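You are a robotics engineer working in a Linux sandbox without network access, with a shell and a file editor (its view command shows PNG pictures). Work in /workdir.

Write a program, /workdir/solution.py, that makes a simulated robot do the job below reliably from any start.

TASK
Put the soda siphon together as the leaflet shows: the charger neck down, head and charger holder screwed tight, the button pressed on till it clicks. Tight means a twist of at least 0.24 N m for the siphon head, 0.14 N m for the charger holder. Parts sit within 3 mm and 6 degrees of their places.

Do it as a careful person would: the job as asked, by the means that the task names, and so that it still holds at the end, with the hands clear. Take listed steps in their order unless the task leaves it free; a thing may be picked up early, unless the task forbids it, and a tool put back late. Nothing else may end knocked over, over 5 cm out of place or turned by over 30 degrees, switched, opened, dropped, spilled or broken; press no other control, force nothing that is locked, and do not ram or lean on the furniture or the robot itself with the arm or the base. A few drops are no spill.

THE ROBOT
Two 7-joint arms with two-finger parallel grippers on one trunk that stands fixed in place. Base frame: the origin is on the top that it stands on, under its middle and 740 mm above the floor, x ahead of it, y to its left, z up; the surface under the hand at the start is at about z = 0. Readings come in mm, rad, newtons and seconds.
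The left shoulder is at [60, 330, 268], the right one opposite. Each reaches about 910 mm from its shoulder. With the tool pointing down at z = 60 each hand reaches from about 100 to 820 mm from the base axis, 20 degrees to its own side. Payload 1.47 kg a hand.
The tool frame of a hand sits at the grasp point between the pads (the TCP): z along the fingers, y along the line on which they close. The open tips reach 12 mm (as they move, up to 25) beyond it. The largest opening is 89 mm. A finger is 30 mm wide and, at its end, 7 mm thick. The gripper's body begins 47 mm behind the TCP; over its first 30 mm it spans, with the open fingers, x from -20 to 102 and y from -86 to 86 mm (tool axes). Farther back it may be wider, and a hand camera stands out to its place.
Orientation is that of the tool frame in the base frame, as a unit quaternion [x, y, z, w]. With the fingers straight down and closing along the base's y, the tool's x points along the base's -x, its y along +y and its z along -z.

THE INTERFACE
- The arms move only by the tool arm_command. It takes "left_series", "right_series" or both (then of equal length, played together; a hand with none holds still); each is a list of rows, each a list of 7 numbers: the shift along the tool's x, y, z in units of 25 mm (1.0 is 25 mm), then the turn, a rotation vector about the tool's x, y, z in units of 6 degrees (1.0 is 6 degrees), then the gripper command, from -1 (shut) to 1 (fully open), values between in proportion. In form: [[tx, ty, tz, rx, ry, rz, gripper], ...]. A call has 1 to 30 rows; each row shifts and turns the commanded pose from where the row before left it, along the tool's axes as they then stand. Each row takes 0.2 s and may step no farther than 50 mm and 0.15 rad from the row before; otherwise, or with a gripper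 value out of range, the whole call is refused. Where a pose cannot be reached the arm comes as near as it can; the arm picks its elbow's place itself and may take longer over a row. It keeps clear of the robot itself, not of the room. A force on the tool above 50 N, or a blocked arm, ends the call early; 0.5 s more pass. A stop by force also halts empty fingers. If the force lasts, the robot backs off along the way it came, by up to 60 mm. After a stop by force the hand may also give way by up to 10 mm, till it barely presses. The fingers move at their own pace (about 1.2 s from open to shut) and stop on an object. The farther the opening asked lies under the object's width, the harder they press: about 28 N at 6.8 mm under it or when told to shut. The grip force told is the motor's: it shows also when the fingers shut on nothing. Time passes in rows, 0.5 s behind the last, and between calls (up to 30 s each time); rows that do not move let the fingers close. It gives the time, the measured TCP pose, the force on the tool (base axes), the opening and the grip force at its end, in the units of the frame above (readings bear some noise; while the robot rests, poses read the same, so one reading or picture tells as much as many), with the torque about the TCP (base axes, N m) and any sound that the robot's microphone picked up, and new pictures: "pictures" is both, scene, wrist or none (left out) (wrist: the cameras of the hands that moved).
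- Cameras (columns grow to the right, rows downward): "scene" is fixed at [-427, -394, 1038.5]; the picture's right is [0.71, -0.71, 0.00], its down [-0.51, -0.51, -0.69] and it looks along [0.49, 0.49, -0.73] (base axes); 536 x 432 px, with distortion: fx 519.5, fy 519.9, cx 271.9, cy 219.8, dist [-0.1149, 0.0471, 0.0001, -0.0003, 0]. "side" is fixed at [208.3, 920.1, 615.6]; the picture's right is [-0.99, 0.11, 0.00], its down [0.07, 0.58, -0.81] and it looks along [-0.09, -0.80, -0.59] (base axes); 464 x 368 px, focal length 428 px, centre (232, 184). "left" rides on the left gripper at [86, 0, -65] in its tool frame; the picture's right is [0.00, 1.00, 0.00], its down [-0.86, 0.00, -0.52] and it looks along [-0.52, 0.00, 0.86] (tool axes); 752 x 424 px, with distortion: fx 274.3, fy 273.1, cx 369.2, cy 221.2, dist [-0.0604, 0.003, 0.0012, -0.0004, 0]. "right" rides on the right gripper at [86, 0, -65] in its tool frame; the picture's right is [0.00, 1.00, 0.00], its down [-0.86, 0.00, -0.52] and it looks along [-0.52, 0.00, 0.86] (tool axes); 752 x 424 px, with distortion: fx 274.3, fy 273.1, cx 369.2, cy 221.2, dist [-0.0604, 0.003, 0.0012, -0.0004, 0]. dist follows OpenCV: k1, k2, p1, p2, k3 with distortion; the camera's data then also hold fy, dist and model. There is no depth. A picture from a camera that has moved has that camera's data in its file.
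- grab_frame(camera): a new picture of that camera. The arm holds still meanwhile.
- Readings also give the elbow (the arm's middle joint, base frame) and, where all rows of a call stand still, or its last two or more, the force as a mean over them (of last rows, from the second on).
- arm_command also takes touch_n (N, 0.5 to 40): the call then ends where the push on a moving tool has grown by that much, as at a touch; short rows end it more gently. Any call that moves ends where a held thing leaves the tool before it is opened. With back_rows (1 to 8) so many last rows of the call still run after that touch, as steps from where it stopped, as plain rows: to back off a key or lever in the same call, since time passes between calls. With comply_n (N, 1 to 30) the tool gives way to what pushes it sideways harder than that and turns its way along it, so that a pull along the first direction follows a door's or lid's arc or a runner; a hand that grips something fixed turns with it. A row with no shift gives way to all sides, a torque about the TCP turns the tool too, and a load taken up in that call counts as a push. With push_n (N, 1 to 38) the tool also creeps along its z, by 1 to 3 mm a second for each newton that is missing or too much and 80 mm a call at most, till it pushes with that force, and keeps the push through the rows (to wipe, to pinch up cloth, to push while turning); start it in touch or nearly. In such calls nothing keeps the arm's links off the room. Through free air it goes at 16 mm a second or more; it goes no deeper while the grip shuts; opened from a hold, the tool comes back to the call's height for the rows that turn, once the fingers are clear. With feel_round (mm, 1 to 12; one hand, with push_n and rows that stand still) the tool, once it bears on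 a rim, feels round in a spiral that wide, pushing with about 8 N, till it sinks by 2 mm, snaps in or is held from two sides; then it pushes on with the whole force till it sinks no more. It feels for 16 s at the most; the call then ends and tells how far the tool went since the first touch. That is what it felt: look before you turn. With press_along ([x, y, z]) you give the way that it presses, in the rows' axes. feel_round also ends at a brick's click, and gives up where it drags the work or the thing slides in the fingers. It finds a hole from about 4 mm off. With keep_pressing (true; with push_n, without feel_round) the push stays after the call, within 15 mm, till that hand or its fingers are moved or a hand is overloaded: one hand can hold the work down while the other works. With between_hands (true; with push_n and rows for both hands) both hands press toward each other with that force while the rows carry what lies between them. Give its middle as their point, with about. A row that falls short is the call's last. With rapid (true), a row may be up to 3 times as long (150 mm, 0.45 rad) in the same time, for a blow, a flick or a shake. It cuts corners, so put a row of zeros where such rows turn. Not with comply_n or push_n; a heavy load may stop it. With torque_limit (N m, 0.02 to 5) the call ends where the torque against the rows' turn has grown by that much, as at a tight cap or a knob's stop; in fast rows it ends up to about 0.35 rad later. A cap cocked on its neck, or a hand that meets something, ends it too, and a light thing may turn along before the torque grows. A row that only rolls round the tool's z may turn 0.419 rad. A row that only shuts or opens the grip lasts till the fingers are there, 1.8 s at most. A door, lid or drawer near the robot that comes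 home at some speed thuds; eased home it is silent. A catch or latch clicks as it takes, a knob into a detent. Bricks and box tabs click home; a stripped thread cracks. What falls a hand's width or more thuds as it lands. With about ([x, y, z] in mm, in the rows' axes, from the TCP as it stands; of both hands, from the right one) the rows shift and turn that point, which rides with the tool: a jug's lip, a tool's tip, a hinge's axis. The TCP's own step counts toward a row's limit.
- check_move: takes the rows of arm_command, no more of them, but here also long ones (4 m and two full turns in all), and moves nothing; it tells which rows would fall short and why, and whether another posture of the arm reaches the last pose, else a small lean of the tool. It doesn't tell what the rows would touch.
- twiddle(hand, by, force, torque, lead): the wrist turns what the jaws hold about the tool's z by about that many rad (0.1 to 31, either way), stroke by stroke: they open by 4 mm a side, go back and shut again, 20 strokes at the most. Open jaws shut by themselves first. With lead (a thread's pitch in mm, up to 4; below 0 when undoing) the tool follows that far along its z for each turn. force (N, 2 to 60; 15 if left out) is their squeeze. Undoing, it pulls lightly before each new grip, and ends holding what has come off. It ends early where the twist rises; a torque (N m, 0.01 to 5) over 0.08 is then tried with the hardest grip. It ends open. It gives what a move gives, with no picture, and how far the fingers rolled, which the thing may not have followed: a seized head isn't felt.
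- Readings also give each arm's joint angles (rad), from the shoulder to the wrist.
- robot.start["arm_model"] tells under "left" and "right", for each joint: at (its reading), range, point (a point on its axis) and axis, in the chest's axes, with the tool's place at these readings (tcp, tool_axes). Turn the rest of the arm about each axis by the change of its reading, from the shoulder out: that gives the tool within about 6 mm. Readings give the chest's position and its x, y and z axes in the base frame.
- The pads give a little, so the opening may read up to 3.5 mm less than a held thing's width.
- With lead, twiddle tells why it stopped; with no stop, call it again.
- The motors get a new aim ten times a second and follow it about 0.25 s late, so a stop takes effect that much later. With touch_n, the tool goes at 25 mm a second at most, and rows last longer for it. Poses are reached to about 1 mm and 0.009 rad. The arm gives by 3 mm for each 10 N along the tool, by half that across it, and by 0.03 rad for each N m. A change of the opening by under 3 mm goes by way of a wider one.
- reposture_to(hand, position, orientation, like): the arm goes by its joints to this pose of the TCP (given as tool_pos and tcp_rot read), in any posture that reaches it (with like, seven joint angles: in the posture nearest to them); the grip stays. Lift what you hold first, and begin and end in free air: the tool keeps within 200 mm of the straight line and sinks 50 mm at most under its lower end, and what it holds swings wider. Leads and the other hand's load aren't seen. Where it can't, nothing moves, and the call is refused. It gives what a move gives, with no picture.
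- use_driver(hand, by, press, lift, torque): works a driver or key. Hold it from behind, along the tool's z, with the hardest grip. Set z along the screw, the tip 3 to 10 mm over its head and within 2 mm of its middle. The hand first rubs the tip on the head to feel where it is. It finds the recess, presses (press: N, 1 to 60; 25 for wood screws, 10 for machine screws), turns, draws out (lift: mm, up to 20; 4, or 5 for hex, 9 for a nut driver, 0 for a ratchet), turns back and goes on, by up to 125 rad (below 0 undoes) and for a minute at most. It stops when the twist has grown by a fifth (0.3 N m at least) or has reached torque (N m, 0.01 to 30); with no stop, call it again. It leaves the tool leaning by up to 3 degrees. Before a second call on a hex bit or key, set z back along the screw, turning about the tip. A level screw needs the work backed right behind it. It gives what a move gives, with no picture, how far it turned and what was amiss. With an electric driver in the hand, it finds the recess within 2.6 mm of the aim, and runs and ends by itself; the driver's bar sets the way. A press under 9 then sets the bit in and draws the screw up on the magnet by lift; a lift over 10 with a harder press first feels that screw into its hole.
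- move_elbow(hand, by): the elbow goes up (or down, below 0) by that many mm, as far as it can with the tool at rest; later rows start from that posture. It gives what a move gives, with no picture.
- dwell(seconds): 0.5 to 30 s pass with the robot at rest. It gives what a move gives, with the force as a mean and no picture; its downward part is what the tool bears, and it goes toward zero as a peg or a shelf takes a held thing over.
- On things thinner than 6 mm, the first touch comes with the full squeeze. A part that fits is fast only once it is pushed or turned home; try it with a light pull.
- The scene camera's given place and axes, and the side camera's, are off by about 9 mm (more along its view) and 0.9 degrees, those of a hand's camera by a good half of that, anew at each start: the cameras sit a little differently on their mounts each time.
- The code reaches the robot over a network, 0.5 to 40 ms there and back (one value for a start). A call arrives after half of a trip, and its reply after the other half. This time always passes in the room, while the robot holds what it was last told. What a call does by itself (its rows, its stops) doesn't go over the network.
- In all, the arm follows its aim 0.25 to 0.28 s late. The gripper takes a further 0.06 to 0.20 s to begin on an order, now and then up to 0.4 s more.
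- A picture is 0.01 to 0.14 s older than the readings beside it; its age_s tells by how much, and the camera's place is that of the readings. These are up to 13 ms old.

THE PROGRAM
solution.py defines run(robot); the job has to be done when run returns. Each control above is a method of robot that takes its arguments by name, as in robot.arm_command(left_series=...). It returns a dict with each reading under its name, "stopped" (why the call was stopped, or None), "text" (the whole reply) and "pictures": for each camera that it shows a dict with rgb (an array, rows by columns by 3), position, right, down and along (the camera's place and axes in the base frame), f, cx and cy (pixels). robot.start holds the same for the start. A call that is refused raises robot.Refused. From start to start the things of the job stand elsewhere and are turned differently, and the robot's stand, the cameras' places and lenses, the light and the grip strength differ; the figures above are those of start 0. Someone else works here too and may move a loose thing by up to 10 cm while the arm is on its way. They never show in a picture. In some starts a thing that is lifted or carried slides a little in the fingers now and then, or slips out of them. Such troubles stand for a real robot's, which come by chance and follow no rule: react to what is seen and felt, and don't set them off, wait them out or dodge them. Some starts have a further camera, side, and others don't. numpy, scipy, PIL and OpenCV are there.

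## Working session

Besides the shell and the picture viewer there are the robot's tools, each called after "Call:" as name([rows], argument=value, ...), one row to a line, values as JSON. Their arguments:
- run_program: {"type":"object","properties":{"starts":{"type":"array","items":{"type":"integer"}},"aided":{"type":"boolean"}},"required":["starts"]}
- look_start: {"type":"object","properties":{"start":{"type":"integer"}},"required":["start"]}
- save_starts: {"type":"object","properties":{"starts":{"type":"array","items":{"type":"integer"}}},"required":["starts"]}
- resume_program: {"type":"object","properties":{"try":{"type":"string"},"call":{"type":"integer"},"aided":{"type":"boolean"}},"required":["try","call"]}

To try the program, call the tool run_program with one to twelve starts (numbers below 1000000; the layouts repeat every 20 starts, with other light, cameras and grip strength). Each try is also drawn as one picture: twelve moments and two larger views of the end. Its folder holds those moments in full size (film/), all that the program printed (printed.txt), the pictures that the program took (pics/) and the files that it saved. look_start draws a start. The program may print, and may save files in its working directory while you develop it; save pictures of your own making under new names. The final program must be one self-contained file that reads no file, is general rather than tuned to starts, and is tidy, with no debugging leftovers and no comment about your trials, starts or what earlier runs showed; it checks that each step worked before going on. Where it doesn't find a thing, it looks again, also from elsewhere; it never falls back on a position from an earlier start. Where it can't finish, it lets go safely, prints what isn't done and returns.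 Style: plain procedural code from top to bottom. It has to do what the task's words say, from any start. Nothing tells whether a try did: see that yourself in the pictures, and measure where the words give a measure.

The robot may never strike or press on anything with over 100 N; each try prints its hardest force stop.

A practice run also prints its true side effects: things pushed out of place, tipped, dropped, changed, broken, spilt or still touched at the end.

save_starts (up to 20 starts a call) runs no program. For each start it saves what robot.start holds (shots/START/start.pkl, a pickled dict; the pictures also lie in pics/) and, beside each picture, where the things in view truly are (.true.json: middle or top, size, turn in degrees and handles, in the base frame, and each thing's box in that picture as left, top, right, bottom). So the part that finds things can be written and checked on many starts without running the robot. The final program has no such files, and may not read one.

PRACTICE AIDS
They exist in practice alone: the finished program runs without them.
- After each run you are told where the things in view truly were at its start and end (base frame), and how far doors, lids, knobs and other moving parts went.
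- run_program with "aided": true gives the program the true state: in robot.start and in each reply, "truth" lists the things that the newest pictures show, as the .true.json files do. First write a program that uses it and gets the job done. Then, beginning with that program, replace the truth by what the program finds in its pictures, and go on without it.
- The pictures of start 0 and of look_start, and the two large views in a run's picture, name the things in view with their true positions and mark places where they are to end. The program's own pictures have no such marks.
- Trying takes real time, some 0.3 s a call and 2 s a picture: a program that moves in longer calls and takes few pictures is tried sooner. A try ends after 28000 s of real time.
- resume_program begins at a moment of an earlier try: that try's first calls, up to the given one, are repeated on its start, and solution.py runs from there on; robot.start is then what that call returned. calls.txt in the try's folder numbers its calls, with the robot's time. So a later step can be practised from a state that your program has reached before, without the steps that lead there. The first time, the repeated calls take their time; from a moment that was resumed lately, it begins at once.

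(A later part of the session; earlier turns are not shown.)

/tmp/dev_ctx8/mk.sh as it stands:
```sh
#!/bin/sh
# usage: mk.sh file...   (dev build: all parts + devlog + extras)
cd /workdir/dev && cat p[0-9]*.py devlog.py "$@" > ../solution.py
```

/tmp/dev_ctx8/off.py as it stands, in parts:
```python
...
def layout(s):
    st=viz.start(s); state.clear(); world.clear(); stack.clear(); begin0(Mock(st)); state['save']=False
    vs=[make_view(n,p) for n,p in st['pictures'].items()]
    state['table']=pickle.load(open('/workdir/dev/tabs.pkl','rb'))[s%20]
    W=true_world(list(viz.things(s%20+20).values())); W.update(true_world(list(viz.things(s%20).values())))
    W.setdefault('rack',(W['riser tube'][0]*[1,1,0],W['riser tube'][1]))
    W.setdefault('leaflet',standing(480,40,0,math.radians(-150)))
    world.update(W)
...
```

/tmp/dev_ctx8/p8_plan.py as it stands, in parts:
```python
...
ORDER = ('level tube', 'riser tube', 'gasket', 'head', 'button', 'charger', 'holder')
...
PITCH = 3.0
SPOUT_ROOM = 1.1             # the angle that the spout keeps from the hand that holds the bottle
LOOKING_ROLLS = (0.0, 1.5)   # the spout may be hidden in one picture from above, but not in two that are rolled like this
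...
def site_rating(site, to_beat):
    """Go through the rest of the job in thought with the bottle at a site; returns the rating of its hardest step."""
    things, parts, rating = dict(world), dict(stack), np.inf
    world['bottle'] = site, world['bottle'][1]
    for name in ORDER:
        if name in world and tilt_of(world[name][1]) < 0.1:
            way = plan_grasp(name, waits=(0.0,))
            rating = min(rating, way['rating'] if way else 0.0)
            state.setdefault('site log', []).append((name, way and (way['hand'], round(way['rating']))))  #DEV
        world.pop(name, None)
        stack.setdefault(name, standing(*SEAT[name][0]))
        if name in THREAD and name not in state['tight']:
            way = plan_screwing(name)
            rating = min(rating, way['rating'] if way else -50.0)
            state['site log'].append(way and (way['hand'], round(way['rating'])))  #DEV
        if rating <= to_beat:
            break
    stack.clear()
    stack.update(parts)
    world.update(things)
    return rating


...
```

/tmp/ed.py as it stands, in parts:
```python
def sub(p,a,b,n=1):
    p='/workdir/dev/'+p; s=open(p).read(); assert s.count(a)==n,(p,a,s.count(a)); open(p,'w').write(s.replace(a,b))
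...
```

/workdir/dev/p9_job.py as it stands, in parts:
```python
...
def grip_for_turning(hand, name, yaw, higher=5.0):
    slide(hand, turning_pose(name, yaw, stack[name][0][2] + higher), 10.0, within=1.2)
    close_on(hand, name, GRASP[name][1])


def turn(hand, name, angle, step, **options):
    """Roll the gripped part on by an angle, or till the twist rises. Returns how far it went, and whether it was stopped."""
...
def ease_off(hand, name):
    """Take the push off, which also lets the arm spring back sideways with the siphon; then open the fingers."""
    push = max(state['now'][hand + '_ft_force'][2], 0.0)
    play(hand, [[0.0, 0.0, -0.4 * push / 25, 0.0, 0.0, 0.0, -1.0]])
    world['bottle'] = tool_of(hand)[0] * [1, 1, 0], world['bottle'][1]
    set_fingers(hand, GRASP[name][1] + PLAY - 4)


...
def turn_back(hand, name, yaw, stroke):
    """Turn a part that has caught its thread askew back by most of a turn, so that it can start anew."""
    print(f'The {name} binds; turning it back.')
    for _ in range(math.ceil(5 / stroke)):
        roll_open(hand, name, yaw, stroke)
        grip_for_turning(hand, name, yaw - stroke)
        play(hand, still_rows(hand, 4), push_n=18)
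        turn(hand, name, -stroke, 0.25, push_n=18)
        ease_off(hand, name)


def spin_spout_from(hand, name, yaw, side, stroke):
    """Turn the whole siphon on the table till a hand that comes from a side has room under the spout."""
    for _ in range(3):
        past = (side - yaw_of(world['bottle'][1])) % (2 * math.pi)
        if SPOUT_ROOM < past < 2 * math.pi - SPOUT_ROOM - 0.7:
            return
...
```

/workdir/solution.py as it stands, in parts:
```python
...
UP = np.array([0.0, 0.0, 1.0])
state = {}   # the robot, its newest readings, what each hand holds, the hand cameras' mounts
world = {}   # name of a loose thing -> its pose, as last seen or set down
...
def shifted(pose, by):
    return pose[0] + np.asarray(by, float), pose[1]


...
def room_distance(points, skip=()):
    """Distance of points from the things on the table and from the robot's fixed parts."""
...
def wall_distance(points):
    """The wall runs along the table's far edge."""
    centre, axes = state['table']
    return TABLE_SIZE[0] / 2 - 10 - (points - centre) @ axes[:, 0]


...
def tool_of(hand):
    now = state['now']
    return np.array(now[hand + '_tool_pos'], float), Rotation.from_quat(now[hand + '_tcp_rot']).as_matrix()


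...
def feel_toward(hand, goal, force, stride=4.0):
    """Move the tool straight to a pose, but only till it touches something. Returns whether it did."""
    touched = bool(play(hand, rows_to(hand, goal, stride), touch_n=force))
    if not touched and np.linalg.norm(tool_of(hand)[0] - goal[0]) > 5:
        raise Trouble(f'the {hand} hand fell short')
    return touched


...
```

```bash
cd /workdir; cat dev/p5_fit.py dev/p6_find.py
```

```text
# ---------------------------------------------------------------- fitting a thing's outline to pictures

# from logarithms of red, green and blue to lightness, redness and yellowness
TINTS = np.array([[0.2, 0.2, 0.2], [1.0, -1.0, 0.0], [0.4, 0.4, -0.8]], np.float32)
DARK = 25.0
PAINT_TINTS = np.log(np.array(list(PAINTS.values())) + DARK) @ TINTS.T


def tints_of(view, blur):
    return cv2.transform(np.log(cv2.GaussianBlur(view['rgb'].astype(np.float32), (0, 0), blur) + DARK), TINTS)


def slopes_of(view, blur):
    """How the tints change along a picture's rows and columns, strong and weak edges made more alike; packed in bytes."""
    if blur not in view:
        rgb = cv2.GaussianBlur(view['rgb'].astype(np.float32), (0, 0), blur)
        level = cv2.GaussianBlur(rgb, (0, 0), 2.0 + blur) + DARK
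        slopes = [cv2.transform(cv2.Scharr(rgb, -1, *way) / 32 / level, TINTS) for way in ((1, 0), (0, 1))]
        energy = cv2.GaussianBlur((slopes[0] ** 2 + slopes[1] ** 2).sum(-1), (0, 0), 1.5 + 1.5 * blur)
        scale = 80 / np.sqrt(2.5 * energy + (0.02 / (1 + blur)) ** 2)[..., None]
        view[blur] = [np.clip(128.5 + scale * slope, 0, 255).astype(np.uint8) for slope in slopes]
    return view[blur]


def middle_of(name, pose):
    return pose[0] + pose[1][:, 2] * HEIGHT[name] / 2


def outline(view, name, pose):
    """The edges that a thing at a pose would show in a view, among the other things; None if hardly any."""
    origin, middle = camera_of(view)[0], middle_of(name, pose)
    pixel = np.linalg.norm(middle - origin) / view['lens'][0, 0]
    own = solids_of(name, pose)
    spacing = max(2.5 * pixel, HEIGHT[name] / 50, 0.02 * max(solid.get('half', [0])[0] for solid in own))
    spots, directions = map(np.vstack, zip(*[edges_of(solid, origin, spacing) for solid in own]))
    inside = project(view, spots)[1]
    if inside.sum() < 12:
        return None
    spots, directions = spots[inside], directions[inside]
    solids = own + (hand_solids(view, name) if view['name'] in HANDS else [])
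    for other, other_pose in world.items():
        off_sight = np.linalg.norm(np.cross(middle_of(other, other_pose) - origin, unit(middle - origin)))
        if other != name and off_sight < SPAN[name] + SPAN[other]:
            solids += solids_of(other, other_pose)
    far = np.linalg.norm(spots - origin, axis=1)
    rays = (spots - origin) / far[:, None]
    across = np.cross(rays, directions)
    weights = np.linalg.norm(across, axis=1)
    across = unit(across + 1e-9)
    both = unit(np.vstack([rays + side * across / view['lens'][0, 0] for side in (-1, 1)]))
    fars, paints, normals = [values.reshape(2, len(spots), *values.shape[1:]) for values in cast(solids, origin, both)]
    shown = (fars.max(0) > far - 1 - 2 * pixel) & (np.abs(fars.min(0) - far) * weights < 8 + 4 * pixel)
    shown &= (paints[0] != paints[1]) | (np.linalg.norm(normals[0] - normals[1], axis=1) > 0.8)
    shown &= robot_depth(view, rays, fingers=False) > far
    if shown.sum() < 8:
        return None
    spots, directions, across, paints = spots[shown], directions[shown], across[shown], paints[:, shown]
    pixels = project(view, spots)[0]
    normal = unit(project(view, spots + 0.1 * directions)[0] - pixels + 1e-9) @ [[0, 1], [-1, 0]]
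    normal *= np.sign(((project(view, spots + across)[0] - pixels) * normal).sum(1, keepdims=True))
    change = PAINT_TINTS[paints[1]] - PAINT_TINTS[paints[0]]
    mirror = (paints == PAINT_NAMES.index('chrome')).any(0) & (paints != PAINT_NAMES.index('black')).all(0)
    sure = np.minimum(np.linalg.norm(change, axis=1) / 0.3, 1) * np.where(mirror, 0.2, 0.75)
    weights = weights[shown] * (0.3 + sure) * np.minimum(spacing / (2.5 * pixel), 1.5)
    return {'view': view, 'spots': spots, 'pixels': pixels, 'normal': normal.astype(np.float32), 'weights': weights,
            'spacing': spacing / pixel,
            'change': (unit(change + 1e-9) * sure[:, None]).astype(np.float32), 'unsure': (1 - sure).astype(np.float32)}


def edge_match(edges, pixels, blur):
    """How well the picture shows each edge at these pixels: up to about 1."""
    by_column, by_row = [(sample(slope, pixels) - np.float32(128)) / 80 for slope in slopes_of(edges['view'], blur)]
    u, v = edges['normal'][:, :1], edges['normal'][:, 1:]
    across, along = u * by_column + v * by_row, u * by_row - v * by_column
    clean = np.sqrt(np.einsum('...i,...i', across, across)) - np.sqrt(np.einsum('...i,...i', along, along))
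    return np.einsum('...i,...i', across, edges['change']) + edges['unsure'] * clean


def moved(name, pose, step):
    """A pose after a shift and a turn about the thing's middle."""
    middle, turn = middle_of(name, pose), turn_by(step[3:])
    return middle + step[:3] + turn @ (pose[0] - middle), turn @ pose[1]


def fit_pose(name, views, guess, doubts, blurs=(2.0, 0.7, 0.7)):
    """Fit a thing's outline to the views. Each row of doubts is a shift and turn by which the guess may be off.

    Returns the pose, and how well the edges match there (0 to about 0.8)."""
    doubts = np.array(doubts, float)
    best, spread = np.zeros(len(doubts)), np.eye(len(doubts))
    for stage, blur in enumerate(blurs):
        pose, start = moved(name, guess, best @ doubts), best
        outlines = [edges for edges in (outline(view, name, pose) for view in views) if edges]
        if not outlines:
            return guess, 0.0
        for edges in outlines:
            shifts = doubts[:, None, :3] + np.cross(doubts[:, None, 3:], edges['spots'] - middle_of(name, pose))
            edges['drift'] = (project(edges['view'], edges['spots'] + 0.05 * shifts)[0] - edges['pixels']) / 0.05
        drift = np.hstack([edges['drift'].reshape(len(doubts), -1) for edges in outlines])
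        if stage:
            spread = np.linalg.inv(np.eye(len(doubts)) + drift @ drift.T / drift.shape[1] / blurs[stage - 1] ** 2)
        for round_ in range(len(doubts) + 1):
            count = 100 * len(doubts) if stage == round_ == 0 else 25 * len(doubts)
            tries = np.vstack([best, state['dice'].multivariate_normal(best, spread, count)])
            scores = sum(edge_match(edges, edges['pixels'] + np.tensordot(tries - start, edges['drift'], 1), blur) @ edges['weights']
                         for edges in outlines)
            order = np.argsort(0.5 * (tries ** 2).sum(1) - scores / 5)
            elite = tries[order[:3 * len(doubts)]]
            best, match = elite[0], scores[order[0]]
            spread = 0.1 * spread + 1.2 * (elite - best).T @ (elite - best) / len(elite)
    return moved(name, guess, best @ doubts), match / (5 + sum(edges['weights'].sum() for edges in outlines))


def level_doubts(shift, turn=0.0):
    """The doubts of a thing that stands on a level."""
    return [[shift, 0, 0, 0, 0, 0], [0, shift, 0, 0, 0, 0]] + ([[0, 0, 0, 0, 0, turn]] if turn else [])


# ---------------------------------------------------------------- finding the things on the table

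# lightness, redness and yellowness that a paint shows against the table
SEEN_TINTS = {'teal': (-0.45, -0.58, -0.22), 'white': (0.09, -0.03, -0.11), 'grey': (-0.03, -0.04, -0.12),
              'red': (-0.3, 0.68, 0.33), 'black': (-0.66, -0.03, -0.1), 'yellow': (-0.13, 0.11, 0.58),
              'gold': (-0.38, 0.2, 0.55), 'wood': (-0.14, 0.18, 0.22)}

# height, radius and paint of the rings by which a standing thing shows
MARKS = {'rack': [(40, 0, 'wood')], 'bottle': [(40, 0, 'teal'), (100, 20, 'teal')], 'head': [(12, 0, 'black'), (40, 19, 'black')],
         'gasket': [(7, 11, 'red')], 'charger': [(25, 0, 'gold'), (50, 0, 'gold')], 'button': [(12, 4, 'yellow')],
         'holder': [(25, 0, 'black'), (70, 8, 'grey')], 'level tube': [(40, 12, 'white')]}
CELL = 4.0
SHOWS = 0.36   # an outline that matches better than this is the thing's


def table_cells(step, margin):
    """A grid of spots on the table."""
    centre, axes = state['table']
    x, y = [np.arange(margin - size / 2, size / 2 - margin, step) for size in TABLE_SIZE]
    return np.stack([*np.meshgrid(x, y, indexing='ij'), np.zeros((len(x), len(y)))], -1) @ axes.T + centre


def prepare(view):
    """Give a view its tints against the table's, and the depths at which the robot or the leaflet hides things."""
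    if 'tints' not in view:
        view['depth'] = depth_map(view, solids_of('leaflet', world['leaflet']) if 'leaflet' in world else ())
        tints = tints_of(view, 0.8)
        weights, pixels = sight_in(view, table_cells(12, 15))
        view['tints'] = tints - np.median(sample(tints, pixels[weights > 0]) if weights.any() else tints[0], 0)
    return view


def sight_in(view, points):
    """How well a prepared view shows each point, from 0 to 1, and at which pixel."""
    pixels, inside = project(view, points)
    far = np.linalg.norm(points - camera_of(view)[0], axis=-1)
    return (inside & (far < sample(view['depth'], pixels)) & (far < 900)) * np.minimum((450 / far) ** 2, 1), pixels


def paint_maps(views, cells, marks):
    """For each height and paint: how much the views agree that this paint is at this height over each cell."""
    sums = {mark: 0.0 for mark in marks}
    seen = {height: 0.2 for height, _ in marks}
    for view in map(prepare, views):
        for height in seen:
            weights, pixels = sight_in(view, cells + UP * height)
            seen[height] = seen[height] + weights
            tints = sample(view['tints'], pixels)
            for paint in [paint for at, paint in marks if at == height]:
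                wanted = np.array(SEEN_TINTS[paint], np.float32)
                off = (tints - wanted) / (np.array([0.17, 0.04, 0.02], np.float32) + np.abs(wanted) * [0.1, 0.3, 0.3])
                sums[height, paint] = sums[height, paint] + weights * np.exp(-0.5 * np.einsum('...i,...i', off, off))
    return {mark: (total / seen[mark[0]]).astype(np.float32) for mark, total in sums.items()}


def likely_spots(maps, cells, marks, free, count):
    """The free cells where the marks show best."""
    likeness = 1.0
    for height, radius, paint in marks:
        ring = np.exp(-(np.hypot(*np.mgrid[-7:8, -7:8]) - radius / CELL) ** 2).astype(np.float32)
        likeness = likeness * (cv2.filter2D(maps[height, paint], -1, ring / ring.sum()).clip(0) + 0.02) ** (1 / len(marks))
    likeness = (likeness - cv2.GaussianBlur(likeness, (0, 0), 40 / CELL)) * free
    peaks = (likeness == ndimage.maximum_filter(likeness, 9)) & (likeness > 0.04)
    return cells[peaks][np.argsort(-likeness[peaks])[:count]]


def nearest_views(views, point, count):
    seeing = [view for view in views if sight_in(prepare(view), point[None])[0][0] > 0]
    return sorted(seeing, key=lambda view: np.linalg.norm(camera_of(view)[0] - point))[:count]


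def crowding(edges):
    """How many edges of an outline fall on the same line in the picture as each one."""
    pixels, normal, spacing = edges['pixels'].astype(np.float32), edges['normal'], np.float32(edges['spacing'])
    across, along = [way @ pixels.T - (way * pixels).sum(1, keepdims=True) for way in (normal, normal[:, ::-1] * np.float32([1, -1]))]
    close = np.exp(-(across / 1.8) ** 2 - (along / spacing) ** 2) * (normal @ normal.T) ** 2
    return np.maximum(close @ edges['weights'] / (math.sqrt(math.pi) * min(spacing / 2.5, 1.5)), 1)


def evidence_for(name, views, pose, blur=1.0):
    """How much the views speak for a thing at a pose: each edge that shows adds to it, each one that is missing takes from it."""
    outlines = [edges for edges in (outline(view, name, pose) for view in views) if edges]
    return sum((edge_match(edges, edges['pixels'], blur) - 0.2) @ (edges['weights'] / crowding(edges)) for edges in outlines)


def has_spout(name):
    return name == 'head' or (name == 'bottle' and 'head' in stack)


def fit_standing(name, views, foot, doubt):
    """Fit an upright thing near a spot; for the head, find which way the spout points too."""
    views = nearest_views(views, foot + UP * HEIGHT[name] * 0.6, 5)
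    pose, match = fit_pose(name, views, standing(*foot), level_doubts(doubt))
    if has_spout(name) and match > 0.2:
        pose = max((standing(*pose[0], yaw) for yaw in np.arange(48) * math.pi / 24), key=lambda p: evidence_for(name, views[:3], p, 1.4))
        pose, match = fit_pose(name, views, pose, level_doubts(1.5, 0.15))
    return pose, match


def find_leaflet(views, spots):
    """The leaflet is the sloping sheet on which most of the spots lie that were matched between pictures."""
    spots = spots[on_table(spots, -20) & (spots[:, 2] > 12) & (spots[:, 2] < LEAFLET_SIZE[2])]
    best, most = None, 25
    for yaw in np.radians(np.arange(0, 360, 1.0)):
        local = spots @ turn_by(UP * yaw)
        feet = local[:, 1] - local[:, 2] / math.tan(LEAFLET_SLOPE)
        counts, bins = np.histogram(feet, np.arange(-1500, 1500, 4))
        near = np.abs(feet - bins[np.convolve(counts, [1, 1], 'same').argmax()]) < 6
        if near.sum() > most:
            middle = np.percentile(local[near, 0], [2, 98]).mean(), np.median(feet[near]) + LEAFLET_SIZE[1] / 2, 0
            best, most = standing(*turn_by(UP * yaw) @ middle, yaw), near.sum()
    if best is None:
        return None
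    doubts = [[*(15 * best[1][:, 0]), 0, 0, 0], [*(2 * best[1][:, 1]), 0, 0, 0], [0, 0, 0, 0, 0, 0.01]]
    pose, match = fit_pose('leaflet', views, best, doubts)
    log('leaflet', most, pose[0] - best[0], match)  #DEV
    return pose if match > 0.25 else best


def find_rack(views, cells, wood):
    """The rack is the largest patch of wood colour."""
    patches, count = ndimage.label(cv2.GaussianBlur(wood, (0, 0), 2.0) > max(0.4 * wood.max(), 0.1))
    if not count:
        return None
    spots = cells[patches == 1 + np.bincount(patches.ravel())[1:].argmax()]
    lengthwise = np.linalg.svd(spots - spots.mean(0), full_matrices=False)[2][0]
    guess = standing(*spots.mean(0), math.atan2(lengthwise[1], lengthwise[0]))
    doubts = [[*(12 * lengthwise), 0, 0, 0], [*(5 * np.cross(UP, lengthwise)), 0, 0, 0], [0, 0, 0, 0, 0, 0.05]]
    pose, match = fit_pose('rack', nearest_views(views, guess[0] + UP * 40, 5), guess, doubts)
    log('rack', len(spots), pose[0] - guess[0], match)  #DEV
    return pose if match > 0.25 else None


def find_standing(names, views):
    """Look for things that stand on the table or in the rack, and note those that show."""
    cells = table_cells(CELL, 5)
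    maps = paint_maps(views, cells, {(height, paint) for name in names for height, _, paint in MARKS.get(name, ())})
    if 'rack' in names and (pose := find_rack(views, cells, maps[40, 'wood'])):
        world['rack'] = pose
    for name in [name for name in (*list(MARKS)[1:], 'riser tube') if name in names]:
        if name in MARKS:
            feet = likely_spots(maps, cells, MARKS[name], room_distance(cells + UP * 20) > 2, 8)
        else:
            feet = [world['rack'][0] + UP * 6] if 'rack' in world else []
        best = SHOWS
        for foot in feet:
            pose, match = fit_standing(name, views, foot, 4.0)
            state.setdefault('cands', []).append((name, 0, match, pose, foot))  #DEV
            if match > best:
                best, found = match, pose
            if best > 0.5:
                break
        if best > SHOWS:
            world[name] = found
            log_found(name, best)  #DEV


# ---------------------------------------------------------------- finding a part that has fallen or been moved

# the paint that a part shows when it lies, its height then, its length, and how far its middle is from the part's foot
STREAK = {'bottle': ('teal', 35, 100, 62), 'level tube': ('white', 18, 24, 22), 'riser tube': ('grey', 9, 120, 66),
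          'gasket': ('red', 16, 0, 4), 'head': ('black', 28, 30, 24), 'button': ('yellow', 10, 0, 7.5),
          'charger': ('gold', 10, 45, 35), 'holder': ('black', 22, 12, 48)}

# the tilts, and the turns about their own axes, in which the parts come to rest when they fall
ON_ITS_SIDE, UPSIDE_DOWN = (math.pi / 2, 0.0), (math.pi, 0.0)
RESTS = {'bottle': [ON_ITS_SIDE], 'level tube': [(1.42, 0.0), UPSIDE_DOWN], 'riser tube': [(1.5, 0.0)], 'gasket': [ON_ITS_SIDE],
         'head': [(math.pi / 2, 1.29), (math.pi / 2, -1.29)], 'button': [ON_ITS_SIDE, UPSIDE_DOWN],
         'charger': [ON_ITS_SIDE], 'holder': [ON_ITS_SIDE, UPSIDE_DOWN]}


def resting(name, spot, tilt, spin, yaw):
    """The pose of a part that rests on the table over a spot, its top tilted toward yaw."""
    rot = turn_by(UP * yaw) @ turn_by([0.0, tilt, 0.0]) @ turn_by(UP * spin)
    pose = spot - STREAK[name][3] * rot[:, 2], rot
    return shifted(pose, -UP * skin_of(name, pose)[:, 2].min())


def doubts_of(name, pose, shift):
    """The doubts of a part that rests on the table."""
    turns = abs(pose[1][2, 2]) < 0.98 or has_spout(name)
    return level_doubts(shift, min(2 * shift / min(HEIGHT[name], 70), 0.3) * turns)


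def likely_streaks(name, views, cells, free, count):
    """The spots and directions in which a streak of a part's paint shows best."""
    paint, height, length, _ = STREAK[name]
    shows = paint_maps(views, cells, [(height, paint)])[height, paint] * free
    grid, yaws = np.mgrid[-17:18, -17:18].transpose(1, 2, 0) * CELL, np.arange(36) * math.pi / 36
    likeness = []
    for yaw in yaws:
        along, across = np.abs(grid @ turn_by(UP * yaw)[:2, :2]).transpose(2, 0, 1)
        core, halo = [np.exp(-(np.maximum(along - length / 2, 0) ** 2 + across ** 2) / wide ** 2) for wide in (4.0, 25.0)]
        likeness.append(cv2.filter2D(shows, -1, core / core.sum() - halo / halo.sum()))
    best = np.max(likeness, 0)
    peaks = (best == ndimage.maximum_filter(best, 11)) & (best > 0.03)
    order = np.argsort(-best[peaks])[:count]
    return list(zip(cells[peaks][order], yaws[np.argmax(likeness, 0)][peaks][order] + yaw_of(state['table'][1])))


def fit_fallen(name, views, spot, yaw):
    """Fit a part near a spot in each way in which it may have come to rest. Returns the best poses with their matches."""
    views = nearest_views(views, spot + UP * STREAK[name][1], 4)
    fits = []
    for rest in RESTS[name]:
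        count = 1 if rest == UPSIDE_DOWN else 2 if STREAK[name][2] > 40 else 12
        seeds = [resting(name, spot, *rest, yaw + 2 * math.pi * k / count) for k in range(count)]
        rough = [fit_pose(name, views[:3], seed, doubts_of(name, seed, 6.0), (2.0,))[0] for seed in seeds]
        rough.sort(key=lambda pose: -evidence_for(name, views, pose, 1.4))
        fits += [fit_pose(name, views, pose, doubts_of(name, pose, 2.5)) for pose in rough[:3]]
    return fits


def fit_leaning(name, views, spot):
    """Fit a part near a spot that leans on something, at whatever angle."""
    views, dice = nearest_views(views, spot + UP * STREAK[name][1], 4), state['dice']
    doubts = np.diag([6.0] * 3 + [min(20 / HEIGHT[name], 0.3)] * 3)
    poses = [resting(name, spot, math.acos(dice.uniform(-1, 1)), *dice.uniform(0, 2 * math.pi, 2)) for _ in range(300)]
    for count, scale, blurs in ((25, 1.0, (3.0,)), (8, 0.7, (2.0, 1.4)), (3, 0.4, (1.4, 0.7, 0.7))):
        poses.sort(key=lambda pose: -evidence_for(name, views[:3], pose, blurs[0]))
        fits = [fit_pose(name, views, pose, scale * doubts, blurs) for pose in poses[:count]]
        poses = [pose for pose, _ in fits]
    return [fit for fit in fits if skin_of(name, fit[0])[:, 2].min() > -3]


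def find_part(name, views, near, reach, least=SHOWS):
    """Look for a part within reach of a spot, standing or fallen, and note it if it shows."""
    cells = table_cells(CELL, 5)
    free = (room_distance(cells + UP * 20) > 2) & (np.linalg.norm((cells - near)[..., :2], axis=-1) < reach)
    if name in MARKS:
        maps = paint_maps(views, cells, {(height, paint) for height, _, paint in MARKS[name]})
        feet = likely_spots(maps, cells, MARKS[name], free, 5)
    else:
        world['rack'] = find_rack(views, cells, paint_maps(views, cells, [(40, 'wood')])[40, 'wood']) or world['rack']
        feet = [world['rack'][0] + UP * 6]
    fits = [fit_standing(name, views, foot, 4.0) for foot in feet]
    streaks = [] if name == 'bottle' and stack else likely_streaks(name, views, cells, free, 4)
    for spot, yaw in streaks:
        fits += fit_fallen(name, views, spot, yaw)
    for spot, _ in streaks[:2] if len(views) > 1 else ():
        if all(match < SHOWS + 0.04 for _, match in fits):
            fits += fit_leaning(name, views, spot)
    state['fits'] = fits  #DEV
    fits = [(pose, match) for pose, match in fits if match > least and room_distance(middle_of(name, pose)[None], ('rack',))[0] > 2]
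    if fits:
        world[name], match = max(fits, key=lambda fit: evidence_for(name, nearest_views(views, middle_of(name, fit[0]), 4), fit[0]))
        log_found(name, match)  #DEV
```

```bash
cd /workdir; cat dev/p7_survey.py dev/devlog.py dev/x_drop2.py dev/x_cock.py; cat /tmp/t54.py
```

```text
# ---------------------------------------------------------------- looking round

def sight_of(view, points):
    """How well a view shows each point, from 0 to 1."""
    way = points - camera_of(view)[0]
    far = np.linalg.norm(way, axis=1)
    seen = project(view, points)[1] & (robot_depth(view, way / far[:, None]) > far)
    return seen * np.minimum((480 / far) ** 2, 1)


def high_postures(hand, count):
    """Postures, by chance, from which the hand looks down on the table from over all things on it."""
    joints = state['dice'].uniform([-2.0, -0.9, 0, 1.2, -0.45, -0.45, -2.8], [2.5, 0.2, 0, 2.5, 0.45, 0.45, 2.8], (30 * count, 7))
    joints[:, 5] += math.pi - joints[:, 3] - joints[:, 1]
    places, rots = tool_poses(hand, joints)
    chosen = np.flatnonzero((places[:, 2] > 340) & (places[:, 2] < 420) & (rots[:, 2, :] @ [-0.52, 0, 0.86] < -0.72))[:3 * count]
    chosen = chosen[clearance(hand, joints[chosen], WIDEST) > 26][:count]
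    return [(joints[i], (places[i], rots[i])) for i in chosen]


def survey(count, near=None):
    """Take so many pictures with the free hands that the table, or its part near a spot, is seen well in several."""
    points = table_cells(35, 20).reshape(-1, 3) + UP * 20
    if near is None:
        points = points[wall_distance(points) > (200 if state['keep above'] else 0)]
    else:
        points = points[np.argsort(np.linalg.norm(points - near, axis=1))[:110]]
    points = points[room_distance(points) > 15]
    free = [hand for hand in HANDS if state['load'][hand] is None]
    for hand in HANDS if near is None else free:
        park(hand)
    options = [(hand, joints, sight_of(planned_view(hand, joints, tool), points))
               for hand in free for joints, tool in high_postures(hand, 120)]
    wanted, chosen = np.ones(len(points)), []
    for _ in range(min(count, len(options))):
        spent = [hand for hand in HANDS if sum(other == hand for other, _ in chosen) >= 0.6 * count + 0.5]
        gains = [(0.2 if hand in spent else 1.0) * (wanted @ sight) for hand, _, sight in options]
        hand, joints, sight = options.pop(int(np.argmax(gains)))
        wanted *= 1 - 0.55 * sight
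        chosen.append((hand, joints))
    views = []
    for hand in free:
        for joints in sorted((joints for other, joints in chosen if other == hand), key=lambda joints: joints[0]):
            if travel(hand, joints):
                views.append(take_view(hand))
        park(hand)
    return views


def take_stock(start_views):
    """Find the table, how the hand cameras sit, and the things. Till then the arms stay over all of them."""
    find_table(start_views)
    state['keep above'] = LEAFLET_SIZE[2] + 10
    views = [view for view in start_views if view['name'] in HANDS]
    for count in (12, 8, 8):
        views += survey(count)
        spots = calibrate(views[-20:])
        if 'leaflet' not in world and (pose := find_leaflet(views, spots)):
            world['leaflet'] = pose
        if 'leaflet' in world:
            find_standing([name for name in (*MARKS, 'riser tube') if name not in world], views)
        if len(world) == len(SHAPES):
            state['keep above'] = 0.0
            return
    raise Stuck('not found: ' + ', '.join(name for name in SHAPES if name not in world))


def search(name):
    """Look for a thing that has gone: round where it was last, then all over the table."""
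    spot, views = state['last seen'][name], []
    for count, near, reach, least in ((5, spot, 260, SHOWS), (12, None, 2000, SHOWS), (10, None, 2000, SHOWS - 0.07)):
        views += survey(count, near)
        find_part(name, views, spot, reach, least)
        if name in world:
            return
    raise Stuck(f'the {name} is nowhere to be seen')


def look_at(hand, name):
    """Take a close picture of a thing and note how it stands. Returns the picture, and the move from how it stood to that."""
    view, before = take_view(hand), world[name]
    pose, match = fit_pose(name, [view], before, doubts_of(name, before, 4.0))
    log_fit('look', name, pose, match)  #DEV
    if match > SHOWS - 0.06 * (tilt_of(before[1]) > 0.2):
        world[name] = pose
    else:
        state['last seen'][name] = world.pop(name)[0]
        find_part(name, [view], before[0], 130, SHOWS + 0.1)
    if name not in world or np.linalg.norm(middle_of(name, world[name]) - middle_of(name, before)) > 8 or match < SHOWS - 0.06:
        raise Trouble(f'the {name} is not where it was')
    return view, compose(pose, invert(before))


def right_way_round(name, view, pose):
    """The button's ends differ only by the dark bore in its foot. Returns its pose, turned over if the view shows the other end."""
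    facing = unit(camera_of(view)[0] - middle_of(name, pose)) @ pose[1][:, 2]
    if name != 'button' or abs(facing) < 0.34:
        return pose
    rings = np.array([[radius * heading(angle) + UP * (14.4 if facing > 0 else 1) for angle in np.arange(12) * math.pi / 6]
                      for radius in (1.2, 2.8, 7.3)])
    light = sample(view['rgb'].sum(-1, dtype=np.float32), project(view, pose[0] + rings @ pose[1].T)[0])
    state['bore'] = facing, light[:2].min() / np.median(light[2])  #DEV
    has_bore = light[:2].min() < (0.35 if view['held'] else 0.75) * np.median(light[2])
    return pose if has_bore == (facing < 0) else moved(name, pose, np.concatenate([np.zeros(3), math.pi * pose[1][:, 0]]))


def check_rest(name, view):
    """A fallen part that was found from afar may turn out, from close by, to rest in another way."""
    pose = world[name]
    spot = (pose[0] + STREAK[name][3] * pose[1][:, 2]) * [1, 1, 0]
    rivals = fit_fallen(name, [view], spot, math.atan2(pose[1][1, 2], pose[1][0, 2])) + [fit_standing(name, [view], spot, 3.0)]
    rivals = [rival for rival, match in rivals if match > SHOWS and rival[1][:, 2] @ pose[1][:, 2] < 0.95]
    best = max(rivals, key=lambda rival: evidence_for(name, [view], rival), default=pose)
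    log('  rest', name, evidence_for(name, [view], pose), evidence_for(name, [view], best), tilt_of(pose[1]), tilt_of(best[1]))  #DEV
    clearly_better = evidence_for(name, [view], best) > 1.06 * evidence_for(name, [view], pose) + 1.5
    world[name] = right_way_round(name, view, best if clearly_better else pose)
    if world[name][1][:, 2] @ pose[1][:, 2] < 0.95:
        raise Trouble(f'the {name} does not lie as it seemed to')


def fit_widely(name, views, guess, doubts, wider):
    """Fit a part close to a guess, or so many times farther off if it clearly matches better there."""
    close, far = [fit_pose(name, views, guess, np.array(doubts) * np.reshape(scale, (-1, 1))) for scale in (1.0, wider)]
    return far if far[1] > close[1] + 0.06 else close


def measure_load(view):
    """Find how the held part sits between the fingers: it may have slid along the pads, or swung on them."""
    hand, (name, grip), (place, rot) = view['name'], view['held'], view['tool']
    pose = compose(view['tool'], grip)
    swing = 0.04 * rot[:, 1]
    doubts = [[*(2.0 * rot[:, 0]), 0, 0, 0], [*(2.0 * rot[:, 2]), 0, 0, 0], [*(0.8 * rot[:, 1]), 0, 0, 0],
              [*np.cross(swing, middle_of(name, pose) - place - 18 * rot[:, 2]), *swing], [0, 0, 0, *(0.05 * pose[1][:, 2])]]
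    count = 4 + has_spout(name)
    pose, match = fit_widely(name, [view], pose, doubts[:count], [3.0, 3.0, 1.0, 3.0, 2.0][:count])
    if name in state['last seen']:
        pose = right_way_round(name, view, pose)
    log_load(name, compose(view['tool'], grip), pose, match, rot)  #DEV
    if match > 0.25:
        state['load'][hand] = name, compose(invert(view['tool']), pose)


import pickle, time
np.set_printoptions(precision=2, suppress=True, linewidth=200)
def log(*a):
    print('[%.0f]' % state['now']['time_s'], *a)
def log_call(hand):
    now = state['now']
    extra = [l for l in now['text'].split('\n') if l and not l.startswith(('time_s', 'left_', 'right_', 'chest', 'left joints', 'right joints', 'stops so far', 'hardest press', 'stopped', 'The force', 'truth'))]
    if now['stopped'] or extra or state.get('verbose'):
        log('  call', hand, np.array(now[hand + '_tool_pos']), 'F', np.array(now[hand + '_ft_force']), 'Tz', now[hand + '_wrist_torque'][2], 'w', now[hand + '_opening'], now[hand + '_gripper_force'], (now['stopped'] or '')[:90], str(extra or '')[:200])
def log_posture(hand, like):
    if np.abs(like - joints_of(hand)).max() > 0.3:
        log('  POSTURE differs', like, joints_of(hand))
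def true_off(name, pose):
    t = state.get('fresh', {}).get(name)
    if t is None: return ''
    return 'off truth %s' % (pose[0] - t[0]) + (' yaw %.0f' % math.degrees((yaw_of(pose[1]) - yaw_of(t[1]) + math.pi) % (2 * math.pi) - math.pi) if name == 'head' else '') + ' true tilt %s' % state['tilts'].get(name)
def log_found(name, match):
    t = state.get('truth', {}).get(name)
    log('found', name, world[name][0], '%.2f' % match, '' if t is None else 'off %s' % (world[name][0] - t[0]))
def log_fit(what, name, pose, match):
    log(' ', what, name, pose[0], '%.2f' % match, true_off(name, pose), 'head ' + true_off('head', compose(pose, stack['head'])) if name == 'bottle' and 'head' in stack else '')
def log_load(name, before, pose, match, rot):
    log('  load', name, 'slid', (pose[0] - before[0]) @ rot, 'swung %.1f' % np.degrees(turn_of(pose[1] @ before[1].T) @ rot[:, 1]), '%.2f' % match, true_off(name, pose), '| before', true_off(name, before))
LONG = {'bottle': 'siphon bottle', 'level tube': 'level tube', 'riser tube': 'riser tube', 'gasket': 'gasket ring', 'head': 'siphon head', 'button': 'push button', 'charger': 'gas charger', 'holder': 'charger holder', 'rack': 'tube holder', 'leaflet': 'soda siphon leaflet'}
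def true_world(truth):
    out = {}
    for t in truth or []:
        for short, long in LONG.items():
            if t['name'] == long:
                yaw = math.radians(t['yaw']); c = np.array(t['centre'], float)
                if short == 'head': c = c - 27.5 * heading(yaw)
                out[short] = standing(c[0], c[1], t['foot_top_z'][0], yaw)
    return out
def dump(cam, name):
    r = state['robot'].grab_frame(camera=cam)
    d = {k: v for k, v in state['now'].items() if k not in ('pictures', 'text', 'truth')}
    d['pic'] = r['pictures'][cam]; d['cam'] = cam; d['truth'] = r.get('truth')
    pickle.dump(d, open(name + '.pkl', 'wb'))
    return d
def show(d, *names):
    for t in d.get('truth') or []:
        if any(n in t['name'] for n in names): log('   truth', t['name'], t['centre'], t['yaw'], t['tilt'], t['foot_top_z'])
def begin0(robot):
    state.update(robot=robot, now=robot.start, width={h: WIDEST for h in HANDS}, load={h: None for h in HANDS}, dice=np.random.default_rng(0), mount={}, trail={h: [] for h in HANDS}, heard=''); state.update({'keep above': 0.0, 'tried': [], 'tight': [], 'misses': 0, 'site': None, 'last seen': {}, 'way back': {h: [] for h in HANDS}})
def keep_view(view, reply={}):
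    state['fresh'] = true_world(reply.get('truth')); state['truth'] = {**state.get('truth', {}), **state['fresh']}
    state['tilts'] = {k: t['tilt'] for k, v in LONG.items() for t in reply.get('truth') or [] if t['name'] == v}
    state['nview'] = state.get('nview', 0) + 1
    if state.get('save', True):
        pickle.dump({k: v for k, v in view.items()} | {'n': state['nview'], 't': state['now']['time_s'], 'mounts': dict(state['mount']), 'world': dict(world), 'stack': dict(stack), 'load': dict(state['load']), 'tag': state.get('tag'), 'truth': dict(state['truth']), 'raw truth': reply.get('truth')}, open('view%03d.pkl' % state['nview'], 'wb'))

_put_on = put_on
def put_on(hand):
    name = state['load'][hand][0]
    if name in state.setdefault('dropped', []) or name not in ('head', 'holder'):
        return _put_on(hand)
    state['dropped'].append(name)
    dice = np.random.default_rng(int(abs(world['bottle'][0][0]) * 100) + len(state['dropped']))
    spots = table_cells(20, 170).reshape(-1, 3)
    spots = spots[(room_distance(spots + UP * 30) > 90) & (room_distance(spots + UP * 200) > 90) & (np.linalg.norm(spots - [250, 0, 0], axis=1) < 450)]
    for spot in dice.permutation(spots)[:40]:
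        h, d = dice.uniform(60, 130), heading(dice.uniform(0, 6.3))
        tip = turn_by([0, dice.choice([0.0, -1.0, 1.0, 0.6]), 0])
        paths = [[shifted(compose((spot + UP * h, turn_by(UP * yaw) @ tip), invert(state['load'][hand][1])), k * d) for k in (-40, 20)] for yaw in YAWS]
        way = best_way(hand, paths, GRASP[name][1] + PLAY, (), None, state['load'][hand])
        if way and way['rating'] > 15 and travel(hand, way['postures'][0]): break
    else:
        return _put_on(hand)
    state['last seen'][name] = load_pose(hand)[0]
    state['load'][hand] = None
    state['width'][hand] = WIDEST
    play(hand, rows_to(hand, way['path'][1], 15) + still_rows(hand, 12))
    r = state['robot'].grab_frame(camera='scene')
    log('DROPPED', name, spot, 'h %.0f' % h, [(t['centre'], t['tilt']) for t in r['truth'] if t['name'] == LONG[name]])
    raise Trouble('test drop')
_finish = finish
def finish():
    _finish()
    print('\n' * 3000)

_carrying, _lower, _put_on = carrying, lower, put_on
def carrying(hand, spot, height):
    pose = _carrying(hand, spot, height)
    if 'askew' not in state: return pose
    turn = turn_by(state['askew'])
    pivot = np.array([*spot[:2], height])
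    return pivot + turn @ (pose[0] - pivot), turn @ pose[1]
def lower(hand, name):
    if name in THREAD and name not in state.setdefault('cocked', []):
        state['cocked'].append(name)
        degrees = (3, 5, 7, 9)[int(abs(state['robot'].start['left_tool_pos'][0]) * 10) % 4]
        state['askew'] = math.radians(degrees) * tool_of(hand)[1][:, 1]
        log('ASKEW', name, degrees)
    try: _lower(hand, name)
    finally: state.pop('askew', None)
_finish = finish
def finish():
    _finish()
    print('\n' * 3000)
import sys; sys.path.insert(0,'/workdir/dev')
exec(open('/workdir/dev/off.py').read())
log=lambda *a:None
fr=find_route; stats=[]
def find_route(hand,goal,w,l):
    t=time.time(); r=fr(hand,goal,w,l); stats.append('%s/%.1f/%.0fs'%(len(r),route_length([joints_of(hand)]+r),time.time()-t) if r else 'NONE %.0fs'%(time.time()-t)); return r
in_reach=lambda *a:True
set_fingers=lambda h,w:state['now'].__setitem__(h+'_opening',w)
def go(h,q): state['robot'].now=state['now']; state['robot'].put(h,q); state['now']=state['robot'].now
rp=Mock.reposture_to
def rp2(s,**k): s.now=dict(state['now'],stopped=None,text=''); return rp(s,**k)
Mock.reposture_to=rp2
for s in map(int,sys.argv[1:]):
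    layout(s); state['now']=dict(state['robot'].now); state['now']['text']=''
    for h in HANDS: go(h,park_postures(h)[0])
    t0=time.time(); choose_site(); print('== layout',s,'site',state['site'],'%.0fs'%(time.time()-t0),flush=True)
    for name in (['bottle'] if state['site'] is not None else [])+list(ORDER):
        stats.clear(); t0=time.time()
        try:
            way=set_out(plan_fetching,name); state['tried'].clear(); h=way['hand']
            grip=compose(invert(way['path'][-1]),world.pop(name)); state['load'][h]=name,grip; state['now'][h+'_opening']=way['part']
            txt='%s r%.0f lean %.2f'%(h[0],way['rating'],lean_in(grip))
            w2=set_out(plan_placing,name,h,grip); state['tried'].clear(); state['load'][h]=None
            go(h,w2['postures'][1]+0)
            if name=='bottle': world[name]=standing(*state['site']); state['site']=None
            else: stack[name]=standing(*SEAT[name][0])
            go(h,w2['postures'][0])
            if name in THREAD:
                w3=set_out(plan_screwing,name); state['tried'].clear(); txt+=' screw %s r%.0f'%(w3['hand'][0],w3['rating'])
                if w3['hold']:
                    w4=set_out(plan_hold,other_hand(w3['hand']),w3['postures'][1]); state['tried'].clear(); txt+=' hold'
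                state['tight'].append(name)
        except Trouble as e:
            txt='TROUBLE'; world.pop(name,None); stack[name]=standing(*SEAT[name][0]); state['load']=dict.fromkeys(HANDS)
        print('  ',name,txt,' '.join(stats),'%.0fs'%(time.time()-t0),flush=True)
```

```bash
cd /workdir; cat > /tmp/e70.py <<'EOF'
exec(open('/tmp/ed.py').read())
sub('p8_plan.py', """    things, parts, rating = dict(world), dict(stack), np.inf
""", """    things, parts, spout = dict(world), dict(stack), site + UP * 160
    rating = min(room_distance(spout[None], ('bottle', 'rack', *ORDER))[0], wall_distance(spout)) - SPOUT_REACH
""")
sub('p8_plan.py', """SPOUT_ROOM = 1.1 """, """SPOUT_REACH = 83.0           # the radius that the spout sweeps while the head is turned
SPOUT_ROOM = 1.1 """)
sub('p9_job.py', '''    """Turn a part that has caught its thread askew back by most of a turn, so that it can start anew."""
''', '''    """Turn a part that binds on its thread back by most of a turn, lift it and set it down again, so that it can start anew."""
''')
sub('p9_job.py', """        turn(hand, name, -stroke, 0.25, push_n=18)
        ease_off(hand, name)
""", """        turn(hand, name, -stroke, 0.25, push_n=18)
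        ease_off(hand, name)
    grip_for_turning(hand, name, yaw, 2.0)
    gripped = tool_of(hand)
    feel_toward(hand, shifted(gripped, 8 * UP), 6.0, 2.0)
    feel_toward(hand, shifted(gripped, -3 * UP), 3.0, 2.0)
    log('  reseated', tool_of(hand)[0] - gripped[0], np.array(state['now'][hand + '_ft_force']))  #DEV
    ease_off(hand, name)
""")
EOF
python /tmp/e70.py; sh dev/mk.sh; python /tmp/undef.py solution.py; cat dev/off.py | head -60
cat > /tmp/t70.py <<'EOF'
import sys; sys.path.insert(0,'/workdir/dev')
exec(open('/workdir/dev/off.py').read())
log=lambda *a:None
for s in range(20):
    layout(s)
    spout=world['bottle'][0]+UP*160
    print(s, world['bottle'][0], 'room %.0f wall %.0f'%(room_distance(spout[None], ('bottle','rack',*ORDER))[0]-83, wall_distance(spout)-83))
EOF
python /tmp/t70.py
```

```text
unused: ['begin0', 'dump', 'run', 'show', 'time']
import sys,glob,os,pickle,json
sys.path.insert(0,'/workdir/dev')
import viz
from viz import tile,big
_src=''.join(open(f).read() for f in sorted(glob.glob('/workdir/dev/p[0-9]*.py')))+open('/workdir/dev/devlog.py').read()
open('/tmp/all_src.py','w').write(_src)
exec(compile(_src,'/tmp/all_src.py','exec'))
def fresh(st):
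    class R: start=st
    state.clear();world.clear(); stack.clear();begin0(R)
def old_view(f):
    d=pickle.load(open(f,'rb'));state['now']=d;v=make_view(d['cam'],d['pic']);v['file']=os.path.basename(f);return v
def bgr(v): return np.ascontiguousarray(v['rgb'][:,:,::-1])
exec(open('/workdir/dev/mock.py').read())
def load_views(run):
    V=[pickle.load(open(f,'rb')) for f in sorted(glob.glob(f'/workdir/runs/{run}/view*.pkl'))]
    for v in V: v.setdefault('held',None)
    return V
def set_joints(v):
    state['now']=dict(state['now'])
    for h in HANDS: state['now'][h+'_joint angles']=list(v['joints'][h]); state['now'][h+'_opening']=v['openings'][h]
def layout(s):
    st=viz.start(s); state.clear(); world.clear(); stack.clear(); begin0(Mock(st)); state['save']=False
    vs=[make_view(n,p) for n,p in st['pictures'].items()]
    state['table']=pickle.load(open('/workdir/dev/tabs.pkl','rb'))[s%20]
    W=true_world(list(viz.things(s%20+20).values())); W.update(true_world(list(viz.things(s%20).values())))
    W.setdefault('rack',(W['riser tube'][0]*[1,1,0],W['riser tube'][1]))
    W.setdefault('leaflet',standing(480,40,0,math.radians(-150)))
    world.update(W)
def load_run(run, quiet=True):
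    s=int(run.split('start')[1]); V=load_views(run)
    st=viz.start(s) if s<40 else viz.start(s%20)
    state.clear(); world.clear(); stack.clear(); begin0(Mock(st)); state['save']=False
    for v in V:
        if v['name'] in HANDS: state.setdefault(v['name']+' view',v)
    c=f'/tmp/cal_{run}.pkl'
    if os.path.exists(c): state['mount'],state['points'],state['table']=pickle.load(open(c,'rb'))
    else:
        S=[v for v in V if v['tag'] in ('start','survey')]; find_table(S[:4])
        state['points']=calibrate([v for v in S if v['name'] in HANDS]); pickle.dump((state['mount'],state['points'],state['table']),open(c,'wb'))
    T={}
    for v in V[::-1]: T.update(v['truth'])
    if 'riser tube' in T: T.setdefault('rack',(T['riser tube'][0]*[1,1,0],T['riser tube'][1]))
    return V,T
def draw_fit(v,name,pose,k=4,size=110):
    e=outline(v,name,pose); c=project(v,middle_of(name,pose))[0]
    x0,y0=int(c[0])-size//2,int(c[1])-size//2
    im=cv2.warpAffine(bgr(v),np.array([[k,0,(-x0+.5)*k-.5],[0,k,(-y0+.5)*k-.5]]),(size*k,size*k),flags=cv2.INTER_CUBIC)
    if e:
        m=edge_match(e,e['pixels'],0.7)
        for p,q in zip(e['pixels'],m): cv2.circle(im,(int(((p[0]-x0+.5)*k-.5)*16),int(((p[1]-y0+.5)*k-.5)*16)),16,(0,255,0) if q>.4 else (255,255,0) if q>.1 else (255,0,255),-1,cv2.LINE_AA,4)
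    return im
def at_view(run,n):
    v=pickle.load(open(f'/workdir/runs/{run}/view{n:03d}.pkl','rb'))
    s=int(run.split('start')[1]); layout(s%20)
    world.clear(); world.update(v['world']); stack.update(v['stack']); state['mount']=v['mounts']; state['load']=v['load']; set_joints(v)
    return v
def crop(v,c,size,k):
    x0,y0=int(c[0])-size[0]//2,int(c[1])-size[1]//2
    return cv2.warpAffine(bgr(v),np.array([[k,0,(-x0+.5)*k-.5],[0,k,(-y0+.5)*k-.5]]),(size[0]*k,size[1]*k),flags=cv2.INTER_CUBIC)
0 [349. 228.   0.] room 57 wall 340
1 [ 222. -381.    0.] room 38 wall 484
2 [228. 177.   0.] room 95 wall 413
3 [ 283. -324.    0.] room 91 wall 396
4 [157. 119.   0.] room 50 wall 522
5 [ 287. -189.    0.] room 128 wall 401
6 [ 23. 200.   0.] room 3 wall 556
7 [ 165. -130.    0.] room 63 wall 520
8 [ 235. -134.    0.] room 115 wall 400
9 [267. 303.   0.] room 77 wall 500
10 [104. -96.   0.] room 6 wall 571
11 [229. 256.   0.] room 52 wall 453
12 [250.  66.   0.] room 104 wall 362
13 [249. 425.   0.] room 80 wall 609
14 [ 128. -173.    0.] room 39 wall 559
15 [331. 156.   0.] room 87 wall 374
16 [ 254. -195.    0.] room 104 wall 430
17 [157.  64.   0.] room 20 wall 522
18 [ 334. -496.    0.] room 188 wall 614
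19 [103. 232.   0.] room -25 wall 582
```

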